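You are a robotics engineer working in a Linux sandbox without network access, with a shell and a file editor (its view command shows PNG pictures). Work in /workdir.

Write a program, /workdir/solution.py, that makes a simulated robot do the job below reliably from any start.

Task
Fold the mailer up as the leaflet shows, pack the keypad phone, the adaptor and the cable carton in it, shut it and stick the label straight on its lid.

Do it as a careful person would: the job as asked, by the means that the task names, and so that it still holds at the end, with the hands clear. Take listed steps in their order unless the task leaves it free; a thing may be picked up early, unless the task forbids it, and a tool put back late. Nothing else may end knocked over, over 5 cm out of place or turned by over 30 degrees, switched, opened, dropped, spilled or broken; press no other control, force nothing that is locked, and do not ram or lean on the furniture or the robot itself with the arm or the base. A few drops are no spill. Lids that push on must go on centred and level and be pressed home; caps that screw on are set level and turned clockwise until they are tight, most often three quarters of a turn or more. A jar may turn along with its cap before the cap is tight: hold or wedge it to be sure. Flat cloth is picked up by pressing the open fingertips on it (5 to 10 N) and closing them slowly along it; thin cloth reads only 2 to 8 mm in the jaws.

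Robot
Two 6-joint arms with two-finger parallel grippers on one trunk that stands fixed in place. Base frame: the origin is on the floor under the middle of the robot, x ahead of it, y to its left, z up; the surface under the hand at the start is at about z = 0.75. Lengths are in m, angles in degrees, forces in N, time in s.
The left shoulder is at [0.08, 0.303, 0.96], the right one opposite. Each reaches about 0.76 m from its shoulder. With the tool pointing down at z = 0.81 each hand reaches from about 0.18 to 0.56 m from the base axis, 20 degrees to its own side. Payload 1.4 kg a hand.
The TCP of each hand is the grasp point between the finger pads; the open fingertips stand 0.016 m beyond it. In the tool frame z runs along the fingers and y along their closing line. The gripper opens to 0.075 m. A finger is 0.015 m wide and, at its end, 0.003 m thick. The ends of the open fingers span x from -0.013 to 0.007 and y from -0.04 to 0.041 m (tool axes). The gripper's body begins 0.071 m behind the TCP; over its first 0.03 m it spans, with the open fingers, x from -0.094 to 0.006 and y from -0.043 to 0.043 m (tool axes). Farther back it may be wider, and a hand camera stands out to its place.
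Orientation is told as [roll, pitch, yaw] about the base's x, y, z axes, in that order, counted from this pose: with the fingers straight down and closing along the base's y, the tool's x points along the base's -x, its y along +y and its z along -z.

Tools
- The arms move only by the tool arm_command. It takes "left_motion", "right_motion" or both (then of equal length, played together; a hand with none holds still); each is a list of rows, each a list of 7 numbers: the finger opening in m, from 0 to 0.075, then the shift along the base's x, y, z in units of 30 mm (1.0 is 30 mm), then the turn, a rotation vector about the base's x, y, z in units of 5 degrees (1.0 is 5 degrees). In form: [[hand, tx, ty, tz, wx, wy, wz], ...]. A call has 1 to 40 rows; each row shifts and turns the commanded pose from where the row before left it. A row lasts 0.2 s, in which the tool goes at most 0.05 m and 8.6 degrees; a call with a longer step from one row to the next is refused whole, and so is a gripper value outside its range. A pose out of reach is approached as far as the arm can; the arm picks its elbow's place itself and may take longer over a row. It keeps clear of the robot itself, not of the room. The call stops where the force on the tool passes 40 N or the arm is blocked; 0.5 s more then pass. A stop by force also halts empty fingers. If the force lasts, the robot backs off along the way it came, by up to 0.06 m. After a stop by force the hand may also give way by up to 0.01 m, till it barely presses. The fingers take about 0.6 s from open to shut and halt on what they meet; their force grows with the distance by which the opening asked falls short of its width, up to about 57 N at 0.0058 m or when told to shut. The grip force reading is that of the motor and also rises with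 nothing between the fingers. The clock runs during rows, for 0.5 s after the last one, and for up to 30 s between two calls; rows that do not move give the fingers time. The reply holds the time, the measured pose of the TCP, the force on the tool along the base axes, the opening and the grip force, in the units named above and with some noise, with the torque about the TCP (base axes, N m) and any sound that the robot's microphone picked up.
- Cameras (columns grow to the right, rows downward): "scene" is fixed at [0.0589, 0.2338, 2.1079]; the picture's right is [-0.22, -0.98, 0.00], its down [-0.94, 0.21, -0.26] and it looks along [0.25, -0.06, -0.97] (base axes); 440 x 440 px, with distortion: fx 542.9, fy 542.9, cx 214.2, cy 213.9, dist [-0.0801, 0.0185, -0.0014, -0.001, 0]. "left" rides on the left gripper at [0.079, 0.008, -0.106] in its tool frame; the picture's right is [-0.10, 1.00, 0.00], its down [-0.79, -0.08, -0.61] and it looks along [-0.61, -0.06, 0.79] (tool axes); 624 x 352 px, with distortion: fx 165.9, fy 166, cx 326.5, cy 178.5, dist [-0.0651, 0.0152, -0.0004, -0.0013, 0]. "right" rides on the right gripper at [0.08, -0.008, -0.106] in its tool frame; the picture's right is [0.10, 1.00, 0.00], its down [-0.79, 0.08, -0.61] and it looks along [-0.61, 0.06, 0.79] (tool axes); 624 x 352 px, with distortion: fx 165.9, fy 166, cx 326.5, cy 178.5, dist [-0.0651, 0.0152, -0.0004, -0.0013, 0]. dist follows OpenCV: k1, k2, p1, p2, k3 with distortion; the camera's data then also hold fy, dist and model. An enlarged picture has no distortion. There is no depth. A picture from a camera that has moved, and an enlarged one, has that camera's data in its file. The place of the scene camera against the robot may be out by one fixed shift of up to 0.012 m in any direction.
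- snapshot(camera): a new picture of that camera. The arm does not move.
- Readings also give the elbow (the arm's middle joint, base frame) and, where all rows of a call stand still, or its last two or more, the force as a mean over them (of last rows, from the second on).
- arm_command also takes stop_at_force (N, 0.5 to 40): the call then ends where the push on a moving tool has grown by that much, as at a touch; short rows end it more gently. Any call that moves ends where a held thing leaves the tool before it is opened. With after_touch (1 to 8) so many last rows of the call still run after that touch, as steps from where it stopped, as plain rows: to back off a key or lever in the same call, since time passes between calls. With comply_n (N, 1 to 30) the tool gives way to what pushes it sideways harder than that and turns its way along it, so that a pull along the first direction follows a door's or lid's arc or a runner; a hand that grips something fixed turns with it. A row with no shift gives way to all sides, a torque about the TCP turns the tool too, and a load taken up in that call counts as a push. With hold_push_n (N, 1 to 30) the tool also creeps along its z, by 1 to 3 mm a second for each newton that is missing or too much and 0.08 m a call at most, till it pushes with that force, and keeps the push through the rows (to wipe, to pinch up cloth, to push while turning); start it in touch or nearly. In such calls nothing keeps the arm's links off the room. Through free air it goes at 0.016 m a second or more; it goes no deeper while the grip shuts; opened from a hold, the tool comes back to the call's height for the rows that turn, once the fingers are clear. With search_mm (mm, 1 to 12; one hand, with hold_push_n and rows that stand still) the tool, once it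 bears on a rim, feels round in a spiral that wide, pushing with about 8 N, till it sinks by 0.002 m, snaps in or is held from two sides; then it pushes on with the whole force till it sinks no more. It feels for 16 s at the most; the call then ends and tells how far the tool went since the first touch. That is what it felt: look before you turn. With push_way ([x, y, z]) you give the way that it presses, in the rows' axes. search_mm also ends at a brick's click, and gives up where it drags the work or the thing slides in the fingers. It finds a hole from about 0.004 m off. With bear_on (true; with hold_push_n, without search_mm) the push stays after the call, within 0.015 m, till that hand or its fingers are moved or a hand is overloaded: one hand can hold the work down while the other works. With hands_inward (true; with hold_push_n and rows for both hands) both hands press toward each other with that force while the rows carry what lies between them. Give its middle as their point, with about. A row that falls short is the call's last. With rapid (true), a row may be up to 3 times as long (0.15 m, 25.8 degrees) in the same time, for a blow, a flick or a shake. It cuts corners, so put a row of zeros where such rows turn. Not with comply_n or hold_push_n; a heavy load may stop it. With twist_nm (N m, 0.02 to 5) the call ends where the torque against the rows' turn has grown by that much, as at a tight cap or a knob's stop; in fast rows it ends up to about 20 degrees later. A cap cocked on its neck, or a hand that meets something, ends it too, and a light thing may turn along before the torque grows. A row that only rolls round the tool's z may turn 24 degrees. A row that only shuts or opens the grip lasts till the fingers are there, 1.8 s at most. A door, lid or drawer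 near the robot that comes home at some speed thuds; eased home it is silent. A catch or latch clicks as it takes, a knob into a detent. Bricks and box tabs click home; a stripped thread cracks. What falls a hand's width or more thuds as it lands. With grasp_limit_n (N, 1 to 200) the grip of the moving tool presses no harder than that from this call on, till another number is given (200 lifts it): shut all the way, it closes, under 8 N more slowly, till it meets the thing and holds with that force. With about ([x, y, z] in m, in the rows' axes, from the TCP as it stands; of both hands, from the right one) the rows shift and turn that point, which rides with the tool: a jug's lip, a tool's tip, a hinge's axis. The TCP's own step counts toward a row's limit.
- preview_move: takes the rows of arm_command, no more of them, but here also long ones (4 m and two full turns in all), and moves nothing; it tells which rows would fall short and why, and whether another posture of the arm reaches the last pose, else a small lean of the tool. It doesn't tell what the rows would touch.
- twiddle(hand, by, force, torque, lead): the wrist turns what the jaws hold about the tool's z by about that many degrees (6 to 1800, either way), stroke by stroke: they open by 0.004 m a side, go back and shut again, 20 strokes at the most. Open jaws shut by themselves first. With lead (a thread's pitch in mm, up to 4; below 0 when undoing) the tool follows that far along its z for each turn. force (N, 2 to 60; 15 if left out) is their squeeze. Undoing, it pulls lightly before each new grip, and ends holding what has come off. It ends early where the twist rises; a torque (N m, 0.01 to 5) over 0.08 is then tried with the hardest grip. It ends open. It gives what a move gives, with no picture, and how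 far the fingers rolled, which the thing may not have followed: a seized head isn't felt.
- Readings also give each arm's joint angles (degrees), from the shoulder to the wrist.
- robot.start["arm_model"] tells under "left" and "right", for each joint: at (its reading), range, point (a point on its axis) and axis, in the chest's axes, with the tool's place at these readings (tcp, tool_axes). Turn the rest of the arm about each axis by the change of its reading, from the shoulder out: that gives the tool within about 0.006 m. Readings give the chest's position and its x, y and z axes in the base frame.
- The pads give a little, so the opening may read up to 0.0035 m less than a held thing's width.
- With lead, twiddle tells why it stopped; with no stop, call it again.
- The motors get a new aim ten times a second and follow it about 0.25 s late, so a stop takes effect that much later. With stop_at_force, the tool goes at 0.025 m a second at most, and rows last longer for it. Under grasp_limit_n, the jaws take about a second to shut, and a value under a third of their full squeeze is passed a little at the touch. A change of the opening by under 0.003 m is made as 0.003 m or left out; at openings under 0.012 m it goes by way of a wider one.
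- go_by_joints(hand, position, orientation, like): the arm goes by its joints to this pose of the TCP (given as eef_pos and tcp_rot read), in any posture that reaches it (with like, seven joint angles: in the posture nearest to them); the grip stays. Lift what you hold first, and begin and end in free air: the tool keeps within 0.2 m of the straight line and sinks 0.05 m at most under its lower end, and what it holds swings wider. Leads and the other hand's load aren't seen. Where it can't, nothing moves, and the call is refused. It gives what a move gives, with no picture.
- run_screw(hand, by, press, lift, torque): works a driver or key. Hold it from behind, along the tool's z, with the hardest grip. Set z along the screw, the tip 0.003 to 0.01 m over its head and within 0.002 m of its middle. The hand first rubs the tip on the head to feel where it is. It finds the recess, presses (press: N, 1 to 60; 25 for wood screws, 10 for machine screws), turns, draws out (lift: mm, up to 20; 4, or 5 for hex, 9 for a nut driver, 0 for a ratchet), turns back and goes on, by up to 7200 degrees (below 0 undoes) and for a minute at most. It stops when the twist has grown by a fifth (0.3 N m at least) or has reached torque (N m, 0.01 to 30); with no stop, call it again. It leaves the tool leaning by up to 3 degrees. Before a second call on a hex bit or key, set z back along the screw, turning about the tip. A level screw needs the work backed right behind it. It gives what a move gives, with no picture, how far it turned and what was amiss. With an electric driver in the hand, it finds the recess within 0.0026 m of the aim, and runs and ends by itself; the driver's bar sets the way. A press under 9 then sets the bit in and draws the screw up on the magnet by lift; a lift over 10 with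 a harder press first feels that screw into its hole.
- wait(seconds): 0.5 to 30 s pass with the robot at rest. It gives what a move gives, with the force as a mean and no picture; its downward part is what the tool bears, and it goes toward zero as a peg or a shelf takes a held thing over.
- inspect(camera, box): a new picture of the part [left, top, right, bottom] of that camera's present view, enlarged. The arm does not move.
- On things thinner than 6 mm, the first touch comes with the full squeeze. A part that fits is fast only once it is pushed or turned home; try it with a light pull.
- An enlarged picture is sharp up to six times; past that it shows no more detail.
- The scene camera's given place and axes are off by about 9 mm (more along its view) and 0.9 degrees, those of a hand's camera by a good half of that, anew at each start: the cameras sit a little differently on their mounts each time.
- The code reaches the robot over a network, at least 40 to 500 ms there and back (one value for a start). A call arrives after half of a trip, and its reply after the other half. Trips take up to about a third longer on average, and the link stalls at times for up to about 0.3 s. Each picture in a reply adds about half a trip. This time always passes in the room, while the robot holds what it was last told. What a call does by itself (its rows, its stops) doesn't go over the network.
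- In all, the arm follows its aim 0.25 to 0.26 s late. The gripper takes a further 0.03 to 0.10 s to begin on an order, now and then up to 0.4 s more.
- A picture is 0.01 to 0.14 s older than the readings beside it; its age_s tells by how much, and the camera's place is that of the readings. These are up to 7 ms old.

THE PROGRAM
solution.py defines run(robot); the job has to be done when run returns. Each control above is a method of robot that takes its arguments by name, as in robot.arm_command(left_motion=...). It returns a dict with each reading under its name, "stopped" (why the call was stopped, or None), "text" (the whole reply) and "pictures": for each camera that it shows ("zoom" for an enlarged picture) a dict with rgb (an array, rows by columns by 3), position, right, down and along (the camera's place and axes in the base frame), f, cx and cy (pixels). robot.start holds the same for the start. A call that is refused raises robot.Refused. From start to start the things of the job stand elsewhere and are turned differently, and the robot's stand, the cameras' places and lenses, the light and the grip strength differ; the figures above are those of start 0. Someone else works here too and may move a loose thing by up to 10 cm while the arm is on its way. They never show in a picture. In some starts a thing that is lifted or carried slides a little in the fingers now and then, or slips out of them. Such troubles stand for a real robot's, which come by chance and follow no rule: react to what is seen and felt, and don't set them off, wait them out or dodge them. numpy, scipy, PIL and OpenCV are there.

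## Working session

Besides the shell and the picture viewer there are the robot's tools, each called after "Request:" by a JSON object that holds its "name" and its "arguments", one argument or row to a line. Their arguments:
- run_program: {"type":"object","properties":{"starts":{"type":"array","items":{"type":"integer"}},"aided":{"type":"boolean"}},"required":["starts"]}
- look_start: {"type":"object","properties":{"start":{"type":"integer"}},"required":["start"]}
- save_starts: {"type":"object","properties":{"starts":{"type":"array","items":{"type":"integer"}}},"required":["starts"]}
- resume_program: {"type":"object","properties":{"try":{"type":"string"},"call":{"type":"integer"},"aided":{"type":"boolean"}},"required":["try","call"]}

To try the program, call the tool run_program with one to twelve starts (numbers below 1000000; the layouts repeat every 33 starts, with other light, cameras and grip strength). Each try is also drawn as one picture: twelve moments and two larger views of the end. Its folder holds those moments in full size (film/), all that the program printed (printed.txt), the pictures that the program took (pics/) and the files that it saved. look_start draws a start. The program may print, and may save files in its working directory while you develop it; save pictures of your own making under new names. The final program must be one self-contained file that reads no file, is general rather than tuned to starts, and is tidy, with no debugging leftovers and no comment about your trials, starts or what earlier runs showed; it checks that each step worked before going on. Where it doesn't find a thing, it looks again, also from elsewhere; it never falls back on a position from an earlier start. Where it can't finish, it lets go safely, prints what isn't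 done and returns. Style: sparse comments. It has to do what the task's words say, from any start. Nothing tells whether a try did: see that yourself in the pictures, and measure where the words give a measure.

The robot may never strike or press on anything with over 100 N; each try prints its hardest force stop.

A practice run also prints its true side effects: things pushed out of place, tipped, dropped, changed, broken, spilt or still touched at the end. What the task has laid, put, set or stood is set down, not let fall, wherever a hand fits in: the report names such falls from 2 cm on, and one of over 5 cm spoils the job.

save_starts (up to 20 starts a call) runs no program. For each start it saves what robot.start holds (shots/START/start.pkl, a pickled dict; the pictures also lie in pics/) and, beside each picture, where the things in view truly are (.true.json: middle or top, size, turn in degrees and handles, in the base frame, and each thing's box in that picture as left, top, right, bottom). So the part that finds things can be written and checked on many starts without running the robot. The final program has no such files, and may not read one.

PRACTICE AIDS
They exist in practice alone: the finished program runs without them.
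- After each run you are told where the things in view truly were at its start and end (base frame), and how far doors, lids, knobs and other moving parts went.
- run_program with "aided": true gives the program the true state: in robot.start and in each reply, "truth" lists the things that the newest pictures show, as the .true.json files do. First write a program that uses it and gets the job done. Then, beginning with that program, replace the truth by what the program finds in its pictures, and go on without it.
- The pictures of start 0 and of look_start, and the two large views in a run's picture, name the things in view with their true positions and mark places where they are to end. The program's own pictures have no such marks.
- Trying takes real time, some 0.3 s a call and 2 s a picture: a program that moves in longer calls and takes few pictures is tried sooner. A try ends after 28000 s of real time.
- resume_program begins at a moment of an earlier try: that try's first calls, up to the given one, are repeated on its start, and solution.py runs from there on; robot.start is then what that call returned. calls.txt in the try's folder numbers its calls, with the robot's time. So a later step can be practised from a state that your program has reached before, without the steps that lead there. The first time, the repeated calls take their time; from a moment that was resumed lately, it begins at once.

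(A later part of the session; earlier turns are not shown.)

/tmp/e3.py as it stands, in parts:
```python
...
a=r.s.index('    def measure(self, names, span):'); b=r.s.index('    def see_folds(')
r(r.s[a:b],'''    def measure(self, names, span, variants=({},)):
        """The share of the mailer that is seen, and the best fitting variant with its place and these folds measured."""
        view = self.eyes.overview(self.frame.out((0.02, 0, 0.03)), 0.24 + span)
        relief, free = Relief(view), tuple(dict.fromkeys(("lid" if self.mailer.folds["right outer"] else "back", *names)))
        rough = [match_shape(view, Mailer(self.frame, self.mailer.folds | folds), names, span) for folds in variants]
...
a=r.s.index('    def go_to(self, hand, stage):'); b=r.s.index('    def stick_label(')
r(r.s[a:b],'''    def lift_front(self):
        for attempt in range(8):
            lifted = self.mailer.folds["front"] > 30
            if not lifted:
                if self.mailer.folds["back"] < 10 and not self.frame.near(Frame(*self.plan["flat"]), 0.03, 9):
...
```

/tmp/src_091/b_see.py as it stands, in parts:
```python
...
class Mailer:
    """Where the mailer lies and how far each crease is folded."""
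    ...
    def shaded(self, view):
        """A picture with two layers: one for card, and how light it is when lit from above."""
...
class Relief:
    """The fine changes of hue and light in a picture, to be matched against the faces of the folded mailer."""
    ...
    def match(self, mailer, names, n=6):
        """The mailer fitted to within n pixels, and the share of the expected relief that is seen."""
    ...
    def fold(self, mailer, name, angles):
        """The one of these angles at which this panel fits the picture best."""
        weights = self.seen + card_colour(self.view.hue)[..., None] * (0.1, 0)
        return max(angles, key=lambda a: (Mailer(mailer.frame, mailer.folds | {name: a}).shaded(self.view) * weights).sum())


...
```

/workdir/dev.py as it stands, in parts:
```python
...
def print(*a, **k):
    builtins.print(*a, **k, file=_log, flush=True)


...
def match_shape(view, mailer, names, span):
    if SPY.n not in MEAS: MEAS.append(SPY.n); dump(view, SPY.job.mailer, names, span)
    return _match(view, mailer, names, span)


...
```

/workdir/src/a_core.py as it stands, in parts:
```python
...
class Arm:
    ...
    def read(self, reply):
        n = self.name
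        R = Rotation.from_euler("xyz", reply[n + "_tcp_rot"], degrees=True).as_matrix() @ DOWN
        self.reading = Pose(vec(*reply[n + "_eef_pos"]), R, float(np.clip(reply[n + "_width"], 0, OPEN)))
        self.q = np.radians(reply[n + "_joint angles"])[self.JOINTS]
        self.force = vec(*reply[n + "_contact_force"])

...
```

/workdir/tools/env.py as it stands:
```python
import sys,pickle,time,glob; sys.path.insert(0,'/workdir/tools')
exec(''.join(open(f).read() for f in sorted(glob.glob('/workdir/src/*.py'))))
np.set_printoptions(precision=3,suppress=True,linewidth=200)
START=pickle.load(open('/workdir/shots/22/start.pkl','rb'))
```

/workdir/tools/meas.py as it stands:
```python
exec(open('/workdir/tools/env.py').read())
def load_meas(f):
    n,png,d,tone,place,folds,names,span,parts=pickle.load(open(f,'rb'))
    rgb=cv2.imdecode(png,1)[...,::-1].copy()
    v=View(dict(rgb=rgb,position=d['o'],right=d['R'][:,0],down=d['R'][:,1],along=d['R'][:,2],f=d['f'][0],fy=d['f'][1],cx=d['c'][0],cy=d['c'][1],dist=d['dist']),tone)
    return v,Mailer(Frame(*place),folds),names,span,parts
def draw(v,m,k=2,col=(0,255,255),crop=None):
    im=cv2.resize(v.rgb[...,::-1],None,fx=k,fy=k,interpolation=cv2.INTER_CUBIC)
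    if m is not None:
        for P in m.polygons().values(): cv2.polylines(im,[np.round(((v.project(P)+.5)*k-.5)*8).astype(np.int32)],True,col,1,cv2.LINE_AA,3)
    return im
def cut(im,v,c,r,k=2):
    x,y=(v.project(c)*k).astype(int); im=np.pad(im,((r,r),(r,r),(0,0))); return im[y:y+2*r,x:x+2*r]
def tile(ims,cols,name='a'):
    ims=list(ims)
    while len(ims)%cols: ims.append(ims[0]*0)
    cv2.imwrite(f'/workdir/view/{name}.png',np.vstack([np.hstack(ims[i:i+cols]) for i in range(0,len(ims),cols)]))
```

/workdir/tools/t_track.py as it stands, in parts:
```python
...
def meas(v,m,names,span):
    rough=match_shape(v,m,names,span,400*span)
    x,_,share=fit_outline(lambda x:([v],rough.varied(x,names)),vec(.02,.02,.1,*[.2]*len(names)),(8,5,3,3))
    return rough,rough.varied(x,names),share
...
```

View /workdir/view/a.png

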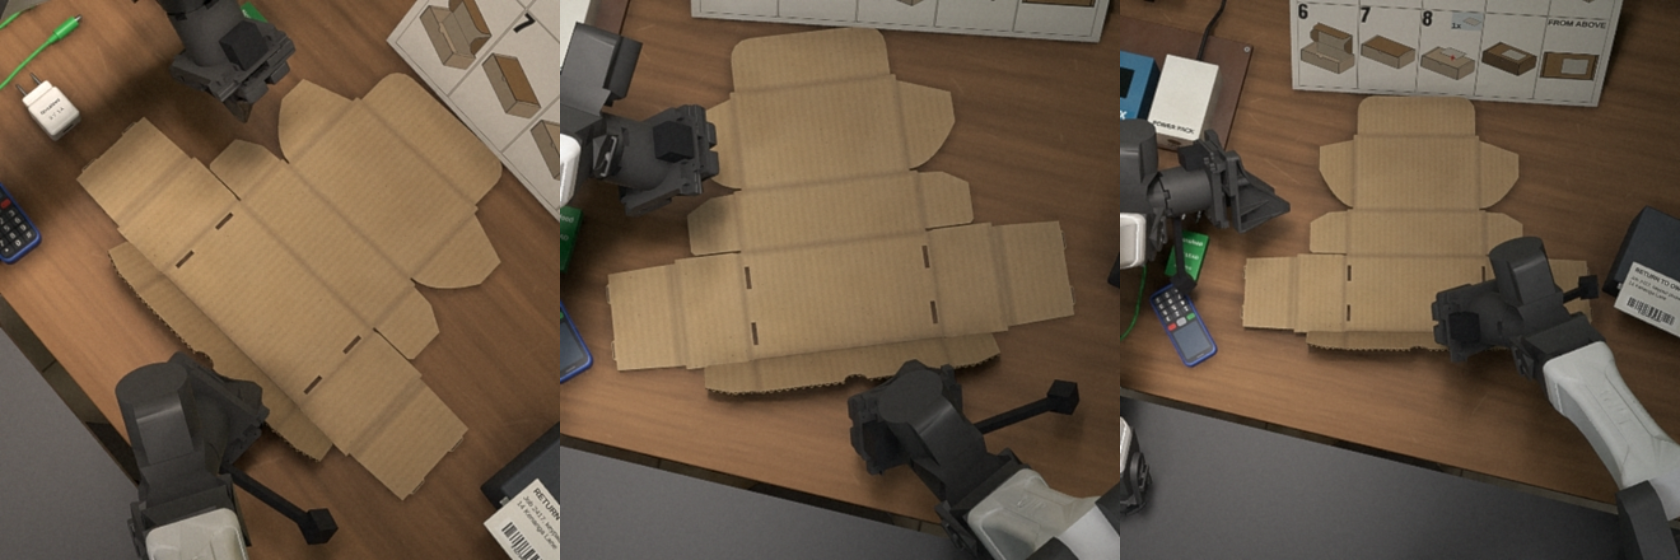

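```bash
cd /workdir; awk '/#### place_blank call/,/#### FAIL/' runs/094_start6/log.txt | grep -v "~park\|seen m\|   track" | cut -c1-135 | awk 'NR<=48 || (NR>=100 && NR<=135)'
```

```text
#### place_blank call 148 t=293 real 728
148 #### m[2 -2 2] -0 
== ckpt place_blank call 148
149 pry_front+8 L[-80 61 45] F[-1 2 0] w75 m[2 -2 2] -0 
150 follow+5 L[-81 62 12] F[0 0 1] w75 m[2 -2 2] -0 
151 follow+5 L[-81 61 9] F[0 -1 1] w75 m[2 -2 2] -0 
152 pry_front+10 L[-81 61 0] F[-4 -1 22] w75 m[2 -2 1] -0 
153 pry_front+12 L[-80 61 -1] F[-2 -1 25] w74 g10 m[2 -2 2] -0 
154 pry_front+12 L[-81 61 0] F[-4 0 25] w72 g17 m[2 -2 1] -0 
155 pry_front+16 L[-76 61 14] F[-4 1 16] w70 g8 m[2 -2 1] -0 fw=26
156 pry_front+16 L[-72 62 19] F[-4 1 16] w69 m[2 -2 1] -0 fw=40
157 pry_front+21 L[-79 61 80] F[3 -3 0] w75 m[2 -2 2] -0 fw=15
   .pry_front True
   .measure 0.46 (0.366 0.021 4) err [ 2 -2  2] -0 t0 {'back': -0.0, 'lid': 0.0} [-0.0, 0.0, 15.4]
159 scoop_fro+3 R[-89 -77 72] F[0 -9 4] w72 m[2 -2 2] -0 fw=15
160 hold+2 L[89 72 80] F[-4 1 1] w0 m[2 -2 2] -0 fw=15
161 hold+3 L[84 75 4] F[0 0 14] w0 m[2 -2 2] -0 fw=15
162 hold+5 L[80 76 1] F[-1 1 24] w0 m[2 -2 2] -0 fw=15
163 follow+5 R[-98 -61 29] F[0 0 1] w72 m[2 -2 2] -0 fw=15
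164 follow+5 R[-98 -59 32] F[1 1 -1] w72 m[2 -2 2] -0 fw=15
165 scoop_fro+8 R[-99 -63 23] F[-1 -1 1] w72 m[2 -2 2] -0 fw=15
166 scoop_fro+8 R[-88 -56 25] F[-1 0 0] w72 m[2 -2 2] -0 fw=15
167 scoop_fro+8 R[-77 -57 26] F[-2 0 0] w72 m[2 -2 2] -0 fw=15
168 follow+5 R[-76 -53 45] F[1 3 -2] w60 m[3 -3 7] -0 t5 bw=5 fw=19
169 follow+5 R[-83 -56 25] F[-1 -1 0] w28 m[3 -3 5] 1 t3 bw=3 fw=23
170 follow+5 R[-79 -56 27] F[-1 0 -1] w28 m[4 -3 6] 1 t5 bw=5 fw=22
171 follow+5 R[-76 -55 32] F[-2 -1 -2] w28 m[4 -3 8] 1 t7 bw=7 fw=23
172 scoop_fro+13 R[-68 -53 39] F[-3 0 0] w3 g20 m[3 -3 9] -0 t8 bw=8 fw=44
   .scoop_front True
173 follow+5 R[-64 -53 56] F[2 1 -4] w3 g20 m[5 -3 17] -0 t16 bw=16 fw=39 low=2
174 follow+5 R[-55 -52 80] F[5 2 -7] w3 g21 m[9 -3 28] -0 t29 bw=29 fw=30 low=3
175 follow+5 R[-40 -51 100] F[4 2 -9] w3 g20 m[16 -2 38] -0 t41 bw=40 fw=25 low=2
176 follow+5 R[-26 -51 112] F[0 1 -7] w3 g21 m[20 -2 44] -0 t48 bw=48 fw=24 low=2
177 follow+5 R[-4 -53 125] F[-1 1 -8] w3 g20 m[29 -3 50] 1 t59 bw=58 fw=21 lbe=2 low=2
178 follow+5 R[2 -53 129] F[-1 2 -9] w3 g19 m[32 -3 52] 1 t62 bw=61 fw=17 lbe=2 low=2
179 follow+5 R[6 -54 131] F[0 3 -9] w3 g20 m[34 -3 53] 1 t63 bw=63 fw=15 lbe=2 low=2
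180 follow+5 R[7 -54 132] F[0 3 -9] w3 g20 m[34 -3 53] 2 t64 bw=63 fw=14 lbe=2 low=2
181 crack_bac+5 R[-54 -52 82] F[0 -1 1] w3 g20 m[9 -3 29] -0 t31 bw=30 fw=30 lbe=2 low=3
182 let_go+3 L[93 132 96] F[2 -1 -1] w0 m[9 -3 29] -0 t30 fw=30
183 crack_bac+7 R[-38 -51 39] F[-3 -2 2] w3 g21 m[12 0 6] -0 t5 bw=28 fw=100
184 crack_bac+8 R[-73 -54 29] F[1 0 1] w3 g21 m[2 -5 3] -0 t2 fw=52
   .measure 0.47 (0.366 0.018 4) err [ 2 -2  3] 0 t2 {'back': 24.8, 'lid': 0.0} [27.6, 0.7, 52.2]
186 tilt_back+10 L[164 136 126] F[1 1 0] w50 m[2 -2 3] 0 t2 fw=52
187 tilt_back+11 L[163 82 53] F[3 0 0] w45 m[2 -3 3] -1 t2 bw=28 fw=52 llwg=2
188 tilt_back+13 R[-60 -52 49] F[-1 0 -1] w70 m[2 -3 1] -1 bw=28 fw=51
189 tilt_back+15 R[-76 -53 133] F[2 -1 -1] w70 m[2 -3 1] -1 bw=28 fw=51
190 hold+2 R[-29 -59 113] F[-1 0 -1] w0 m[2 -3 1] -1 bw=28 fw=51
191 hold+3 R[-31 -59 6] F[-3 -3 18] w0 m[3 -2 1] -1 bw=28 fw=50
233 follow+5 R[-133 -345 165] F[0 -1 0] w75 m[2 -3 2] 0 rbe=-4
  [234] >> right hand out of reach, approached as far as the arm can: row 1 (row 1: the arm would meet the robot's body; short by 0.007
234 take_fron+11 R[-134 -345 165] F[0 -1 0] w75 m[2 -3 2] 0 rbe=-4
  [235] >> right hand out of reach, approached as far as the arm can: row 1 (row 1: the arm would meet the robot's body; short by 0.007
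235 take_fron+12 R[-134 -345 165] F[0 -1 1] w75 m[2 -3 2] 0 rbe=-4
   .measure 0.27 (0.369 0.020 3) err [ 2 -3  2] 0 t0 {'back': 79.4, 'lid': 0.0, 'front': -2.2} [83.6, 1.6, 50.2]
  [238] >> right hand out of reach, approached as far as the arm can: row 8 (row 8: the arm would meet the robot's body; short by 0.019
238 take_fron+9 R[-131 -344 165] F[0 0 1] w75 m[2 -3 2] 0 rbe=-4
  [239] >> right hand out of reach, approached as far as the arm can: row 1 (row 1: the arm would meet the robot's body; short by 0.015
239 follow+5 R[-131 -344 165] F[1 -1 1] w75 m[2 -3 2] 0 rbe=-4
  [240] >> right hand out of reach, approached as far as the arm can: row 1 (row 1: the arm would meet the robot's body; short by 0.005
240 take_fron+11 R[-131 -343 164] F[0 0 0] w75 m[2 -3 2] 0 rbe=-4
  [241] >> right hand out of reach, approached as far as the arm can: row 2 (row 2: the arm would meet the robot's body; short by 0.01 
241 take_fron+12 R[-130 -340 165] F[0 -1 0] w71 m[2 -3 2] 0 rbe=-4
   .measure 0.27 (0.369 0.020 3) err [ 2 -3  2] 0 t0 {'back': 79.4, 'lid': 0.0, 'front': -0.4} [83.6, 1.6, 50.2]
  [244] >> right hand out of reach, approached as far as the arm can: row 8 (row 8: the arm would meet the robot's body; short by 0.015
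244 take_fron+9 R[-131 -341 164] F[1 -1 1] w74 m[2 -3 2] 0 rbe=-4
  [245] >> right hand out of reach, approached as far as the arm can: row 1 (row 1: the arm would meet the robot's body; short by 0.012
245 follow+5 R[-131 -341 164] F[2 -1 1] w74 m[2 -3 2] 0 rbe=-4
  [246] >> right hand out of reach, approached as far as the arm can: row 2 (row 2: the arm would meet the robot's body; short by 0.01 
246 take_fron+11 R[-130 -338 165] F[0 -1 1] w74 m[2 -3 2] 0 rbe=-4
  [247] >> right hand out of reach, approached as far as the arm can: row 1 (row 1: the arm would meet the robot's body; short by 0.006
247 take_fron+12 R[-130 -338 165] F[1 0 1] w74 m[2 -3 2] 0 rbe=-4
   .measure 0.27 (0.369 0.020 3) err [ 2 -3  2] 0 t0 {'back': 79.4, 'lid': 0.0, 'front': -0.4} [83.6, 1.6, 50.2]
#### FAIL fold_left_ears Traceback (most recent call last):
```

```bash
cd /workdir; ONLY='s/ l[a-z]*=[-0-9]*//g'; awk '/#### fold_left_side call/,/roll_side/' runs/094_start13/log.txt | grep -v "~park\|   track" | sed "$ONLY" | cut -c1-135 | head -60; echo; awk '/#### fold_left_side call/,/roll_side/' runs/094_start7/log.txt | grep -v "~park\|   track" | sed "$ONLY" | cut -c1-135 | sed -n 8,50p
```

```text
#### fold_left_side call 262 t=457 real 1437
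262 #### m[3 -1 1] 0 fw=88 rbe=90 rfe=90
== ckpt fold_left_side call 262
263 release+2 R[8 -92 11] F[-2 -1 -2] w2 g53 m[3 -1 2] 0 fw=88 rbe=90 rfe=90
264 release+3 R[9 -92 11] F[0 -1 -2] w26 m[3 -1 2] 0 fw=88 rbe=83 rfe=90
265 let_go+3 R[-39 -91 109] F[2 1 -1] w26 m[3 -1 1] 0 bw=88 fw=88 rfe=90
267 carry+5 L[13 221 19] F[2 0 -2] w8 g53 m[13 126 12] -2 bw=88 fw=88 rfe=90
268 follow+5 L[12 221 17] F[0 0 0] w8 g53 m[13 126 11] -2 bw=88 fw=88 rfe=90
269 follow+5 L[12 222 15] F[-2 0 1] w8 g53 m[12 126 9] -2 bw=88 fw=88 rfe=90
270 follow+5 L[19 222 19] F[-1 0 -2] w8 g53 m[20 126 13] -2 t1 bw=88 fw=88 rfe=90
271 follow+5 L[18 222 19] F[-1 0 0] w8 g53 m[19 127 13] -2 t1 bw=88 fw=88 rfe=90
272 carry+8 L[5 221 6] F[-5 0 16] w8 g53 m[8 128 2] -2 t1 bw=88 fw=88 rfe=90
   .measure 0.30 (0.391 0.161 -0) err [ 1 -2  2] -1 t0 {'back': 88.7, 'lid': 0.0} [88.4, 0.9, 87.5]
273 seen m[1 -2 2] -1 bw=88 fw=88 rfe=90
   .carry True
274 raise_sid+6 R[-1 -250 102] F[-2 -1 1] w0 m[2 -2 2] -1 bw=88 fw=88
275 raise_sid+7 L[4 93 14] F[1 0 0] w8 g53 m[7 -3 23] -1 t9 bw=88 fw=88
276 raise_sid+8 R[ 2 -204 44] F[-3 -1 1] w0 m[8 0 23] 0 t9 bw=88 fw=88 riw=2 row=4 rwt=2
277 raise_sid+9 L[-2 89 6] F[-2 1 17] w8 g53 m[4 -5 4] 0 t2 bw=88 fw=88 riw=8 row=17 rwt=9
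278 follow+5 R[ 1 -184 68] F[-1 -1 0] w0 m[5 -4 4] 0 t1 fw=88 rfe=90 riw=10 row=29 rwt=11
279 follow+5 R[ 0 -160 90] F[0 -1 -1] w0 m[5 -4 4] 0 t2 rfe=90 riw=7 row=49 rwt=8
280 follow+5 R[-1 -132 105] F[0 -1 -2] w0 m[5 -4 4] 0 t1 rfe=90 riw=6 row=67 rwt=7
281 follow+5 R[1 -99 112] F[-2 -3 0] w0 m[5 -4 4] 0 t1 rfe=90 riw=5 row=86 rwt=6
   .raise_side True
282 follow+5 R[0 -85 111] F[-3 -5 0] w0 m[5 -4 4] 0 t1 rfe=90 riw=9 row=90 rwt=11
283 follow+5 R[1 -77 102] F[-2 -4 1] w20 m[5 -4 4] 0 t1 rfe=90 riw=14 row=90 rwt=34
284 follow+5 R[2 -71 90] F[-1 -4 1] w44 m[5 -4 3] 0 t1 rfe=90 riw=12 row=90 rwt=57
285 follow+5 R[1 -69 78] F[-2 -4 0] w58 m[5 -4 3] 0 t1 rbe=90 rfe=90 riw=11 row=90 rwt=72
286 follow+5 R[2 -70 68] F[0 -1 5] w58 m[5 -4 1] 0 rbe=90 rfe=90 riw=11 row=90 rwt=79
287 follow+5 R[3 -72 67] F[-4 2 14] w58 m[5 -4 1] 0 rbe=90 rfe=90 riw=11 row=90 rwt=80
288 follow+5 R[3 -72 66] F[-6 1 19] w58 m[5 -4 1] 0 rbe=90 rfe=90 riw=10 row=90 rwt=80
289 follow+5 R[3 -83 63] F[-5 1 20] w58 m[5 -4 1] 0 rbe=88 rfe=88 riw=11 row=80 rwt=93
290 follow+5 R[2 -83 62] F[-5 0 20] w58 m[5 -4 1] 0 rbe=88 rfe=88 riw=11 row=80 rwt=93
291 roll_side+6 R[0 -89 54] F[-8 2 30] w56 m[5 -4 1] 0 rbe=88 rfe=88 riw=14 row=79 rwt=91

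277 follow+5 L[-36 187 15] F[-1 0 1] w8 g56 m[-23 98 9] 1 t1 bw=87 fw=88 rfe=86
278 follow+5 L[-36 185 17] F[1 -1 -2] w8 g56 m[-23 97 10] 0 t1 bw=87 fw=88 rfe=86
279 follow+5 L[-33 186 19] F[0 0 -2] w8 g56 m[-21 97 13] 0 t1 bw=87 fw=88 rfe=86
280 carry+8 L[-43 186 5] F[0 0 16] w8 g56 m[-28 98 1] 1 bw=87 fw=88 rfe=86
   .measure 0.28 (0.389 0.179 5) err [11  5  2] 1 t0 {'back': 87.3, 'lid': 0.0} [87.3, 0.9, 88.1]
281 seen m[11 5 2] 1 bw=87 fw=88 rfe=86
   .carry True
282 raise_sid+6 R[ 2 -249 101] F[-3 0 1] w0 m[11 5 2] 1 bw=87 fw=88
283 raise_sid+7 L[6 96 14] F[2 -2 -2] w8 g56 m[18 7 24] 1 t10 bw=87 fw=88
284 raise_sid+8 R[ 3 -203 42] F[0 1 1] w0 m[18 9 23] 1 t10 bw=87 fw=88 row=3
285 raise_sid+9 L[-2 92 5] F[2 2 13] w8 g56 m[15 4 3] 2 t1 bw=87 fw=88 riw=8 row=17 rwt=8
286 follow+5 R[ 3 -186 66] F[0 -2 -1] w0 m[15 5 3] 2 t1 fw=88 rfe=86 riw=10 row=26 rwt=11
287 follow+5 R[ 0 -159 89] F[0 -1 -1] w0 m[15 5 3] 2 t1 rfe=86 riw=7 row=48 rwt=8
288 follow+5 R[ 0 -130 105] F[0 -1 -3] w0 m[15 5 3] 2 t1 rfe=87 riw=6 row=66 rwt=7
289 follow+5 R[ 0 -101 113] F[0 -2 0] w0 m[15 5 3] 2 t1 rfe=89 riw=6 row=82 rwt=6
   .raise_side True
290 follow+5 R[0 -85 113] F[-2 -4 -1] w0 m[15 5 3] 2 t1 rfe=90 riw=6 row=90 rwt=8
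291 follow+5 R[0 -79 104] F[-3 -4 1] w20 m[15 5 2] 2 t1 rfe=90 riw=13 row=90 rwt=27
292 follow+5 R[1 -72 90] F[-1 -4 0] w45 m[15 5 2] 2 t1 rfe=90 riw=13 row=90 rwt=55
293 follow+5 R[0 -70 77] F[-1 -3 2] w58 m[15 5 2] 2 t1 rbe=90 rfe=90 riw=12 row=90 rwt=72
294 follow+5 R[2 -72 61] F[0 0 3] w58 m[15 5 2] 2 rbe=90 rfe=90 riw=12 row=90 rwt=89
295 follow+5 R[2 -78 45] F[0 1 3] w58 m[15 5 2] 2 rbe=89 rfe=90 riw=23 row=90 rwt=99
296 follow+5 R[1 -81 42] F[1 3 1] w58 m[15 5 2] 2 rbe=90 rfe=90 riw=26 row=90 rwt=99
297 roll_side+6 R[2 -98 13] F[0 2 2] w55 m[14 5 1] 2 rbe=89 rfe=89 riw=63 row=89 rwt=98
```

```bash
cd /workdir; sed -n 95,327p src/b_see.py
```

```text
    PANELS = blank_panels()
    CARD = 0.003

    def __init__(self, frame, folds=None):
        self.frame = frame
        self.folds = dict.fromkeys(self.PANELS, 0.0) | (folds or {})

    def varied(self, x, names=()):
        f = self.frame
        folds = {n: self.folds[n] + np.degrees(a) for n, a in zip(names, x[3:])}
        return Mailer(Frame(f.o[0] + x[0], f.o[1] + x[1], f.yaw + np.degrees(x[2])), self.folds | folds)

    @classmethod
    def outline(cls, name):
        flat = np.array(cls.PANELS[name][2]) / 1000
        return np.c_[flat, np.full(len(flat), cls.CARD / 2)]

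    def placements(self):
        """For each panel, the turn and shift that take it from the flat blank to its place."""
        placed = {None: (self.frame.R, self.frame.o)}
        for name, (parent, way, _) in self.PANELS.items():
            R, t = placed[parent]
            if self.folds[name]:
                way = vec(*way, 0)
                crease = way * (self.outline(name) @ way).min() + (0, 0, self.CARD / 2)
                turn = expm(cross(way, (0, 0, 1)) * np.radians(self.folds[name]))
                R, t = R @ turn, t + R @ (crease - turn @ crease)
            placed[name] = R, t
        del placed[None]
        return placed

    def polygons(self):
        return {name: self.outline(name) @ R.T + t for name, (R, t) in self.placements().items()}

    def distance(self, P):
        """How near these points come to the panels that stand up."""
        gaps = [1.0]
        for name, (R, t) in self.placements().items():
            corners, Q = self.outline(name), (P - t) @ R
            if (corners @ R[2] + t[2]).max() > BENCH + 0.012:
                gaps.append(np.linalg.norm(Q - np.clip(Q, corners.min(0), corners.max(0)), axis=1).min() - self.CARD / 2)
        return min(gaps)

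    def silhouette(self, view):
        mask = np.zeros(view.rgb.shape[:2], np.uint8)
        for corners in self.polygons().values():
            ring = np.concatenate([np.linspace(a, b, 4, False) for a, b in zip(corners, np.roll(corners, -1, 0))])
            cv2.fillPoly(mask, [np.round(view.project(ring) * 8).astype(np.int32)], 1, shift=3)
        return mask

    def shaded(self, view):
        """A picture with two layers: one for card, and how light it is when lit from above."""
        image = np.zeros((*view.rgb.shape[:2], 2), np.float32)
        panels = [(self.outline(name) @ R.T + t, R[:, 2]) for name, (R, t) in self.placements().items()]
        for corners, normal in sorted(panels, key=lambda panel: panel[0][:, 2].mean()):
            half = normal * np.sign((view.o - corners[0]) @ normal) * self.CARD / 2
            near, far = np.round(view.project(np.array([corners + half, corners - half])) * 8).astype(np.int32)
            for edge in np.stack([near, far, np.roll(far, 1, 0), np.roll(near, 1, 0)], 1):
                cv2.fillPoly(image, [edge], (1, -0.3), shift=3)
            cv2.fillPoly(image, [near], (1, 0.75 * abs(normal[2]) - 0.55), shift=3)
        return image


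def rim_samples(spacing=0.005):
    """Points along the edges of all panels, each with its edge's direction and its panel's number."""
    rows = []
    for k, name in enumerate(Mailer.PANELS):
        corners = Mailer.outline(name)
        for a, b in zip(corners, np.roll(corners, -1, 0)):
            n = int(np.linalg.norm(b - a) / spacing)
            rows += [np.r_[a + (b - a) * (i + 0.5) / n, unit(b - a), k] for i in range(n) if n > 1]
    rows = np.array(rows)
    return rows[:, :3], rows[:, 3:6], rows[:, 6].astype(int)


RIM, RIM_WAY, RIM_PANEL = rim_samples()


def rim(mailer, eye):
    """The edge samples on the faces turned to the eye, their directions and the ways out of the card."""
    R, t = (np.array(a)[RIM_PANEL] for a in zip(*mailer.placements().values()))
    P, way, normal = np.einsum("nij,nj->ni", R, RIM) + t, np.einsum("nij,nj->ni", R, RIM_WAY), R[:, :, 2]
    facing = np.sign(((eye - P) * normal).sum(1))[:, None]
    return P + facing * normal * Mailer.CARD / 2, way, np.cross(normal, way)


def find_edges(view, mailer, reach):
    """Where, within reach pixels of the model's outline, the picture turns from card to bench."""
    P, way, out = rim(mailer, view.o)
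    px = view.project(P)
    along = view.project(P + 1e-3 * way) - px
    normal = along[:, ::-1] * (-1, 1) / (np.linalg.norm(along, axis=1)[:, None] + 1e-9)
    normal *= np.sign((normal * (view.project(P + 1e-3 * out) - px)).sum(1))[:, None]
    ray = P - view.o
    use = view.shows(px, 8) & (ray @ view.R[:, 2] > 0.4 * np.linalg.norm(ray, axis=1))
    beyond = px[:, None] + normal[:, None] * vec(2.5, 4, 6)[:, None]
    use &= ~view.sample(mailer.silhouette(view), beyond).any(1)
    s = np.arange(-reach - 4, reach + 4.1, 0.5)
    line = px[:, None] + normal[:, None] * s[:, None]
    hue, light = view.sample(view.hue, line), view.sample(view.log, line)[..., 1]

    def drop(a, k):
        return a[:, 8 - k:len(s) - 8 - k] - a[:, 8 + k:len(s) - 8 + k]

    score = drop(hue[..., 0], 6) + 0.3 * drop(light, 4) if reach > 5 else drop(light, 2)
    score *= (hue[:, :-16, 1] > 0.25) & (hue[:, 16:, 1] > 0.36) & (drop(hue[..., 0], 8) > 0.05)
    j, i = np.clip(score.argmax(1), 1, score.shape[1] - 2), np.arange(len(P))
    a, b, c = score[i, j - 1], score[i, j], score[i, j + 1]
    offset = s[8 + j] + 0.5 * np.clip(0.5 * (a - c) / np.minimum(a - 2 * b + c, -1e-6), -1, 1)
    found = use & (b > 0.1)
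    unhidden = use & (hue[:, len(s) // 2 - 8, 1] > 0.25) & (hue[:, len(s) // 2 + 8, 1] > 0.36)
    return found, (px + normal * offset[:, None])[found], normal[found], max(unhidden.sum(), 0.4 * use.sum())


def fit_outline(vary, spread, reaches):
    """Fits the unknowns of vary(x) -> (views, mailer) to the outline seen in the pictures.

    Gives them, their covariance and the share of the unhidden outline that was found where it should be.
    """
    x = np.zeros(len(spread))
    for reach in reaches:
        views, mailer = vary(x)
        edges = [find_edges(view, mailer, reach) for view in views]

        def misses(x):
            views, mailer = vary(x)
            return np.concatenate([((view.project(rim(mailer, view.o)[0][found]) - px) * normal).sum(1)
                                   for view, (found, px, normal, _) in zip(views, edges)])

        miss, scale = misses(x), max(0.5, reach / 5)
        J = np.column_stack([(misses(x + d) - miss) / 1e-5 for d in 1e-5 * np.eye(len(x))])
        step = np.zeros(len(x))
        for _ in range(12):
            weight = 1 / (scale ** 2 + (miss + J @ step) ** 2)
            information = (J.T * weight) @ J / 4 + np.diag(spread ** -2.0)
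            step = -np.linalg.solve(information, (J.T * weight) @ miss / 4 + x / spread ** 2)
        x = x + step
    share = (abs(miss + J @ step) < 1).sum() / max(1, sum(e[3] for e in edges))
    return x, np.linalg.inv(information), share


def card_colour(hue):
    """One for card, minus one for the bench, and nought for what may hide either."""
    return np.interp(hue[..., 0] - 0.4 * hue[..., 1], (-0.45, -0.35, -0.27, -0.2), (-1, 1, 1, 0)).astype(np.float32)


def climb(view, mailer, names, scored, turn, swing, count):
    """Varies the heading and these folds in turn; scored gives a trial's score and its best shift in the picture."""
    for scale in (1, 0.3):
        for name in (*names, None, *names[:1]):
            folds, (x, y, yaw) = mailer.folds, mailer.frame.place
            trials = [Mailer(Frame(x, y, yaw + turn * s), folds) if name is None else
                      Mailer(mailer.frame, folds | {name: folds[name] + swing * s}) for s in scale * np.linspace(-1, 1, count)]
            (_, shift), best = max(((scored(trial), trial) for trial in trials), key=lambda found: found[0][0])
            o = view.lift(view.project(best.frame.o) + shift, BENCH)[0]
            mailer = Mailer(Frame(*o[:2], best.frame.yaw), best.folds)
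    return mailer


def peak(score):
    """The highest score, and how far from the middle it lies."""
    return score.max(), vec(*np.unravel_index(score.argmax(), score.shape)[::-1]) - (len(score) - 1) / 2


def match_shape(view, mailer, names, span):
    """Searches for the silhouette that covers most card and least bench."""
    def halved(image):
        return cv2.resize(image.astype(np.float32), None, fx=0.5, fy=0.5, interpolation=cv2.INTER_AREA)

    def scored(trial):
        score, shift = peak(cv2.matchTemplate(card, halved(trial.silhouette(view)), cv2.TM_CCORR) - strayed)
        return score - 0.6 * sum(abs(trial.folds[name] - mailer.folds[name]) for name in names), 2 * shift

    n = int(span * view.f[0] / (2 * (mailer.frame.o - view.o) @ view.R[:, 2]))
    card = np.pad(halved(card_colour(view.hue)), n)
    strayed = 40 * (np.mgrid[-n:n + 1, -n:n + 1] ** 2).sum(0) / n ** 2
    return climb(view, mailer, names, scored, 400 * span, 24 + 400 * span, 13)


def detail(image):
    return image - cv2.GaussianBlur(image, (0, 0), 3)


class Relief:
    """The fine changes of hue and light in a picture, to be matched against the faces of the folded mailer."""

    def __init__(self, view):
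        self.view = view
        self.warm = cv2.erode(ramp(view.hue[..., 1] - view.hue[..., 0], 0.26, 0.44), np.ones((7, 7), np.uint8))[..., None]
        changes = detail(np.dstack([(view.hue[..., 0] - 0.4 * view.hue[..., 1]) / 0.04, view.log[..., 1] / 0.15]))
        self.seen = detail(cv2.GaussianBlur(np.clip(changes, -1, 1) * self.warm, (0, 0), 1))

    def match(self, mailer, names, n=6):
        """The mailer fitted to within n pixels, and the share of the expected relief that is seen."""
        def scored(trial):
            shape = trial.shaded(self.view)[n:-n, n:-n]
            x, y, w, h = np.maximum(cv2.boundingRect(shape[..., 0].astype(np.uint8)), (0, 0, 1, 1))
            score = cv2.matchTemplate(self.seen[y:y + h + 2 * n, x:x + w + 2 * n], shape[y:y + h, x:x + w], cv2.TM_CCORR)
            score, shift = peak(cv2.resize(score, None, fx=5, fy=5, interpolation=cv2.INTER_CUBIC))
            return score / (1 + sum(((trial.folds[name] - mailer.folds[name]) / 15) ** 2 for name in names)), shift / 5

        best = climb(self.view, mailer, names, scored, 3, 6, 7)
        shape = best.shaded(self.view)
        expected = (abs(detail(cv2.GaussianBlur(shape, (0, 0), 1))) * self.warm).sum()
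        return best, (shape * self.seen).sum() / max(expected, 100)

    def fold(self, mailer, name, angles):
        """The one of these angles at which this panel fits the picture best."""
        weights = self.seen + card_colour(self.view.hue)[..., None] * (0.1, 0)
        return max(angles, key=lambda a: (Mailer(mailer.frame, mailer.folds | {name: a}).shaded(self.view) * weights).sum())


def search_blank(view, near=None, cell=0.004):
    """Matches the flat blank, at every place and heading or near a frame, against the card's colour."""
    n = int(0.31 / cell)
    middle, span = (vec(0.45, 0), 0.28) if near is None else (near.o, 0.05)
    steps = cell * np.arange(-n - int(span / cell), n + int(span / cell) + 1)
    x, y = np.meshgrid(middle[0] + steps, middle[1] + steps, indexing="ij")
    P = np.dstack([x, y, np.full_like(x, BENCH)])
    px, ray = view.project(P), P - view.o
    hue = view.sample(view.hue, px)
    seen = view.shows(px) & (ray @ view.R[:, 2] > 0.4 * np.linalg.norm(ray, axis=2))
    card = seen * card_colour(hue)
    best = (-np.inf,)
    for yaw in range(-180, 180, 4) if near is None else near.yaw + np.arange(-8, 9, 2):
        shape = np.zeros((2 * n + 1, 2 * n + 1), np.uint8)
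        for corners in Mailer(Frame(0, 0, yaw)).polygons().values():
            cv2.fillPoly(shape, [np.round((corners[:, 1::-1] / cell + n) * 8).astype(np.int32)], 1, shift=3)
        pattern = 2.0 * shape - cv2.dilate(shape, np.ones((11, 11), np.uint8))
        score = cv2.matchTemplate(card, pattern.astype(np.float32), cv2.TM_CCORR) / abs(pattern).sum()
        i, j = np.unravel_index(score.argmax(), score.shape)
        best = max(best, (score[i, j], x[i + n, 0], y[0, j + n], yaw))
    return best[0], Mailer(Frame(*best[1:]))
```

```bash
cd /workdir; grep -h "\.measure.*'front'" runs/09[0-4]_start*/log.txt | sed 's/.*measure //; s/err \[.*\] [-0-9]* t/t/' | cut -c1-120 | head -70; ls runs/094_start6/meas_*
```

```text
0.35 (0.375 0.058 14) t0 {'back': 78.2, 'lid': 0.0, 'front': 48.2} [82.8, 1.6, 48.7]
0.35 (0.410 -0.022 -0) t0 {'back': 77.0, 'lid': 0.0, 'front': 48.2} [82.4, 1.6, 48.0]
0.38 (0.416 -0.013 -0) t0 {'back': 75.3, 'lid': 0.0, 'front': 49.8} [75.8, -1.0, 49.4]
0.37 (0.371 0.026 4) t0 {'back': 78.2, 'lid': 0.0, 'front': 48.2} [82.9, 1.6, 48.7]
0.33 (0.372 0.053 -0) t0 {'back': 78.2, 'lid': 0.0, 'front': 46.6} [84.2, 1.7, 46.9]
0.32 (0.380 0.069 2) t0 {'back': 79.4, 'lid': 0.0, 'front': 49.0} [84.2, 1.6, 49.7]
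0.36 (0.399 0.062 7) t0 {'back': 77.0, 'lid': 0.0, 'front': 41.6} [83.1, 1.6, 48.7]
0.40 (0.374 -0.005 -2) t0 {'back': 77.2, 'lid': 0.0, 'front': 49.8} [81.7, 1.6, 49.0]
0.38 (0.384 0.011 -0) t0 {'back': 78.2, 'lid': 0.0, 'front': 48.8} [83.1, 1.6, 48.8]
0.41 (0.372 0.017 16) t0 {'back': 25.2, 'lid': 0.0, 'front': 50.0} [22.2, -0.5, 49.5]
0.39 (0.380 0.012 10) t0 {'back': 37.2, 'lid': 0.0, 'front': 47.2} [36.3, -0.0, 47.9]
0.34 (0.384 0.010 9) t0 {'back': 82.4, 'lid': 0.0, 'front': 37.4} [81.8, 1.4, 37.6]
0.35 (0.388 0.087 9) t0 {'back': 76.4, 'lid': 0.0, 'front': 48.8} [82.1, 1.6, 48.4]
0.35 (0.413 0.017 -2) t0 {'back': 78.8, 'lid': 0.0, 'front': 45.2} [84.0, 1.6, 49.5]
0.35 (0.408 -0.021 -2) t0 {'back': 77.0, 'lid': 0.0, 'front': 48.2} [84.0, 1.7, 47.6]
0.36 (0.362 0.036 1) t0 {'back': 78.8, 'lid': 0.0, 'front': 48.8} [84.0, 1.6, 49.2]
0.49 (0.397 0.064 7) t0 {'back': -0.6, 'lid': 0.0, 'front': 0.0} [0.3, 0.1, -1.3]
0.47 (0.395 0.064 7) t0 {'back': -0.0, 'lid': 0.0, 'front': -0.6} [0.3, 0.1, -1.3]
0.50 (0.394 0.064 7) t0 {'back': -0.6, 'lid': 0.0, 'front': -0.6} [0.2, 0.1, -1.2]
0.48 (0.393 0.064 7) t0 {'back': -0.0, 'lid': 0.0, 'front': -0.6} [0.2, 0.1, -1.2]
0.37 (0.383 -0.016 14) t0 {'back': 76.4, 'lid': 0.0, 'front': 48.8} [84.7, 1.8, 48.0]
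0.35 (0.368 -0.005 -2) t0 {'back': 78.2, 'lid': 0.0, 'front': 49.0} [83.4, 1.6, 49.2]
0.36 (0.365 0.044 -0) t0 {'back': 76.4, 'lid': 0.0, 'front': 48.8} [84.5, 1.8, 48.5]
0.38 (0.385 0.012 -1) t0 {'back': 78.2, 'lid': 0.0, 'front': 49.4} [84.1, 1.7, 49.0]
0.26 (0.384 0.022 14) t10 {'back': 0.2, 'lid': 0.0, 'front': 63.8} [13.2, 4.5, 50.1]
0.32 (0.381 0.023 13) t0 {'back': 81.2, 'lid': 0.0, 'front': 48.0} [82.0, 1.5, 47.4]
0.43 (0.368 0.056 1) t7 {'back': -1.2, 'lid': 0.0, 'front': 55.4} [2.3, -2.2, 46.2]
0.34 (0.371 0.051 -1) t0 {'back': 78.2, 'lid': 0.0, 'front': 47.2} [84.0, 1.7, 47.3]
0.27 (0.370 0.019 3) t0 {'back': 79.6, 'lid': 0.0, 'front': 3.8} [83.6, 1.6, 50.2]
0.27 (0.369 0.020 3) t0 {'back': 79.2, 'lid': 0.0, 'front': -2.2} [83.6, 1.6, 50.2]
0.26 (0.370 0.020 3) t0 {'back': 79.8, 'lid': 0.0, 'front': -2.2} [83.6, 1.6, 50.2]
0.27 (0.369 0.020 3) t0 {'back': 79.4, 'lid': 0.0, 'front': -2.2} [83.6, 1.6, 50.2]
0.27 (0.369 0.020 3) t0 {'back': 79.4, 'lid': 0.0, 'front': -0.4} [83.6, 1.6, 50.2]
0.27 (0.369 0.020 3) t0 {'back': 79.4, 'lid': 0.0, 'front': -0.4} [83.6, 1.6, 50.2]
0.35 (0.390 0.086 8) t0 {'back': 76.4, 'lid': 0.0, 'front': 49.4} [81.5, 1.6, 49.2]
0.35 (0.410 0.016 -2) t0 {'back': 78.8, 'lid': 0.0, 'front': 43.4} [83.5, 1.6, 48.8]
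runs/094_start6/meas_158.pkl
runs/094_start6/meas_185.pkl
runs/094_start6/meas_202.pkl
runs/094_start6/meas_219.pkl
runs/094_start6/meas_225.pkl
runs/094_start6/meas_231.pkl
runs/094_start6/meas_237.pkl
runs/094_start6/meas_243.pkl
runs/094_start6/meas_249.pkl
```

```bash
cd /workdir; cat > /tmp/a.py <<'E'
exec(open('/workdir/tools/meas.py').read())
import glob
ims=[]
for f in sorted(glob.glob('runs/09[0-4]_start*/meas_*.pkl')):
    v,m,names,span,parts=load_meas(f)
    if 'front' not in names: continue
    r=Relief(v); rough=match_shape(v,m,("back",),span); mm,sh=r.match(rough,("back",))
    w=r.seen
    sc=lambda a,w:(Mailer(mm.frame,mm.folds|{'front':a}).shaded(v)*w).sum()
    A=list(range(0,96,4))
    a1=r.fold(mm,'front',A); a2=max(A,key=lambda a:sc(a,w))
    print(f[5:], 'prior %.0f true %.0f'%(m.folds['front'],parts['mailer front wall']['now']), a1,a2, 'share %.2f back %.0f'%(sh,mm.folds['back']))
    if 'start6/meas_219' in f: cv2.imwrite('view/a.png',np.hstack([draw(v,None,1.5),draw(v,mm,1.5)]))
E
python3 /tmp/a.py
```

```text
091_start1/meas_194.pkl prior 50 true 49 48 48 share 0.34 back 78
091_start10/meas_213.pkl prior 50 true 48 48 48 share 0.34 back 76
091_start10/meas_321.pkl prior 87 true 49 48 48 share 0.33 back 75
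091_start13/meas_142.pkl prior 50 true 49 48 48 share 0.36 back 78
091_start14/meas_150.pkl prior 50 true 47 48 48 share 0.32 back 78
091_start15/meas_150.pkl prior 50 true 50 52 52 share 0.32 back 79
091_start17/meas_213.pkl prior 50 true 49 44 60 share 0.32 back 76
091_start22/meas_141.pkl prior 50 true 49 48 48 share 0.39 back 77
091_start3/meas_145.pkl prior 50 true 49 48 48 share 0.38 back 78
091_start4/meas_248.pkl prior 50 true 50 48 48 share 0.41 back 25
091_start4/meas_310.pkl prior 50 true 48 48 48 share 0.39 back 36
091_start4/meas_368.pkl prior 50 true 38 40 36 share 0.24 back 82
091_start7/meas_140.pkl prior 50 true 48 48 48 share 0.34 back 76
091_start8/meas_180.pkl prior 50 true 50 44 60 share 0.32 back 78
094_start10/meas_218.pkl prior 50 true 48 48 48 share 0.35 back 77
094_start13/meas_146.pkl prior 50 true 49 48 48 share 0.36 back 78
094_start17/meas_180.pkl prior 0 true -1 0 0 share 0.50 back -0
094_start17/meas_224.pkl prior 0 true -1 4 4 share 0.47 back -0
094_start17/meas_268.pkl prior -1 true -1 0 0 share 0.47 back -0
094_start17/meas_309.pkl prior -1 true -1 0 0 share 0.48 back -0
094_start2/meas_213.pkl prior 50 true 48 48 48 share 0.35 back 76
094_start22/meas_145.pkl prior 50 true 49 48 52 share 0.36 back 78
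094_start26/meas_197.pkl prior 50 true 48 48 48 share 0.36 back 76
094_start3/meas_149.pkl prior 50 true 49 48 48 share 0.37 back 78
094_start4/meas_231.pkl prior 50 true 50 64 64 share 0.20 back -0
094_start4/meas_290.pkl prior 50 true 47 48 48 share 0.28 back 81
094_start5/meas_165.pkl prior 50 true 46 52 52 share 0.35 back -3
094_start5/meas_223.pkl prior 50 true 47 48 48 share 0.32 back 78
094_start6/meas_219.pkl prior 50 true 50 0 52 share 0.31 back 80
094_start6/meas_225.pkl prior 4 true 50 0 52 share 0.27 back 80
094_start6/meas_231.pkl prior -2 true 50 0 52 share 0.27 back 80
094_start6/meas_237.pkl prior -2 true 50 0 52 share 0.27 back 79
094_start6/meas_243.pkl prior -2 true 50 0 52 share 0.27 back 79
094_start6/meas_249.pkl prior -0 true 50 0 52 share 0.27 back 79
094_start7/meas_144.pkl prior 50 true 49 48 48 share 0.34 back 76
094_start8/meas_185.pkl prior 50 true 49 44 60 share 0.31 back 79
```

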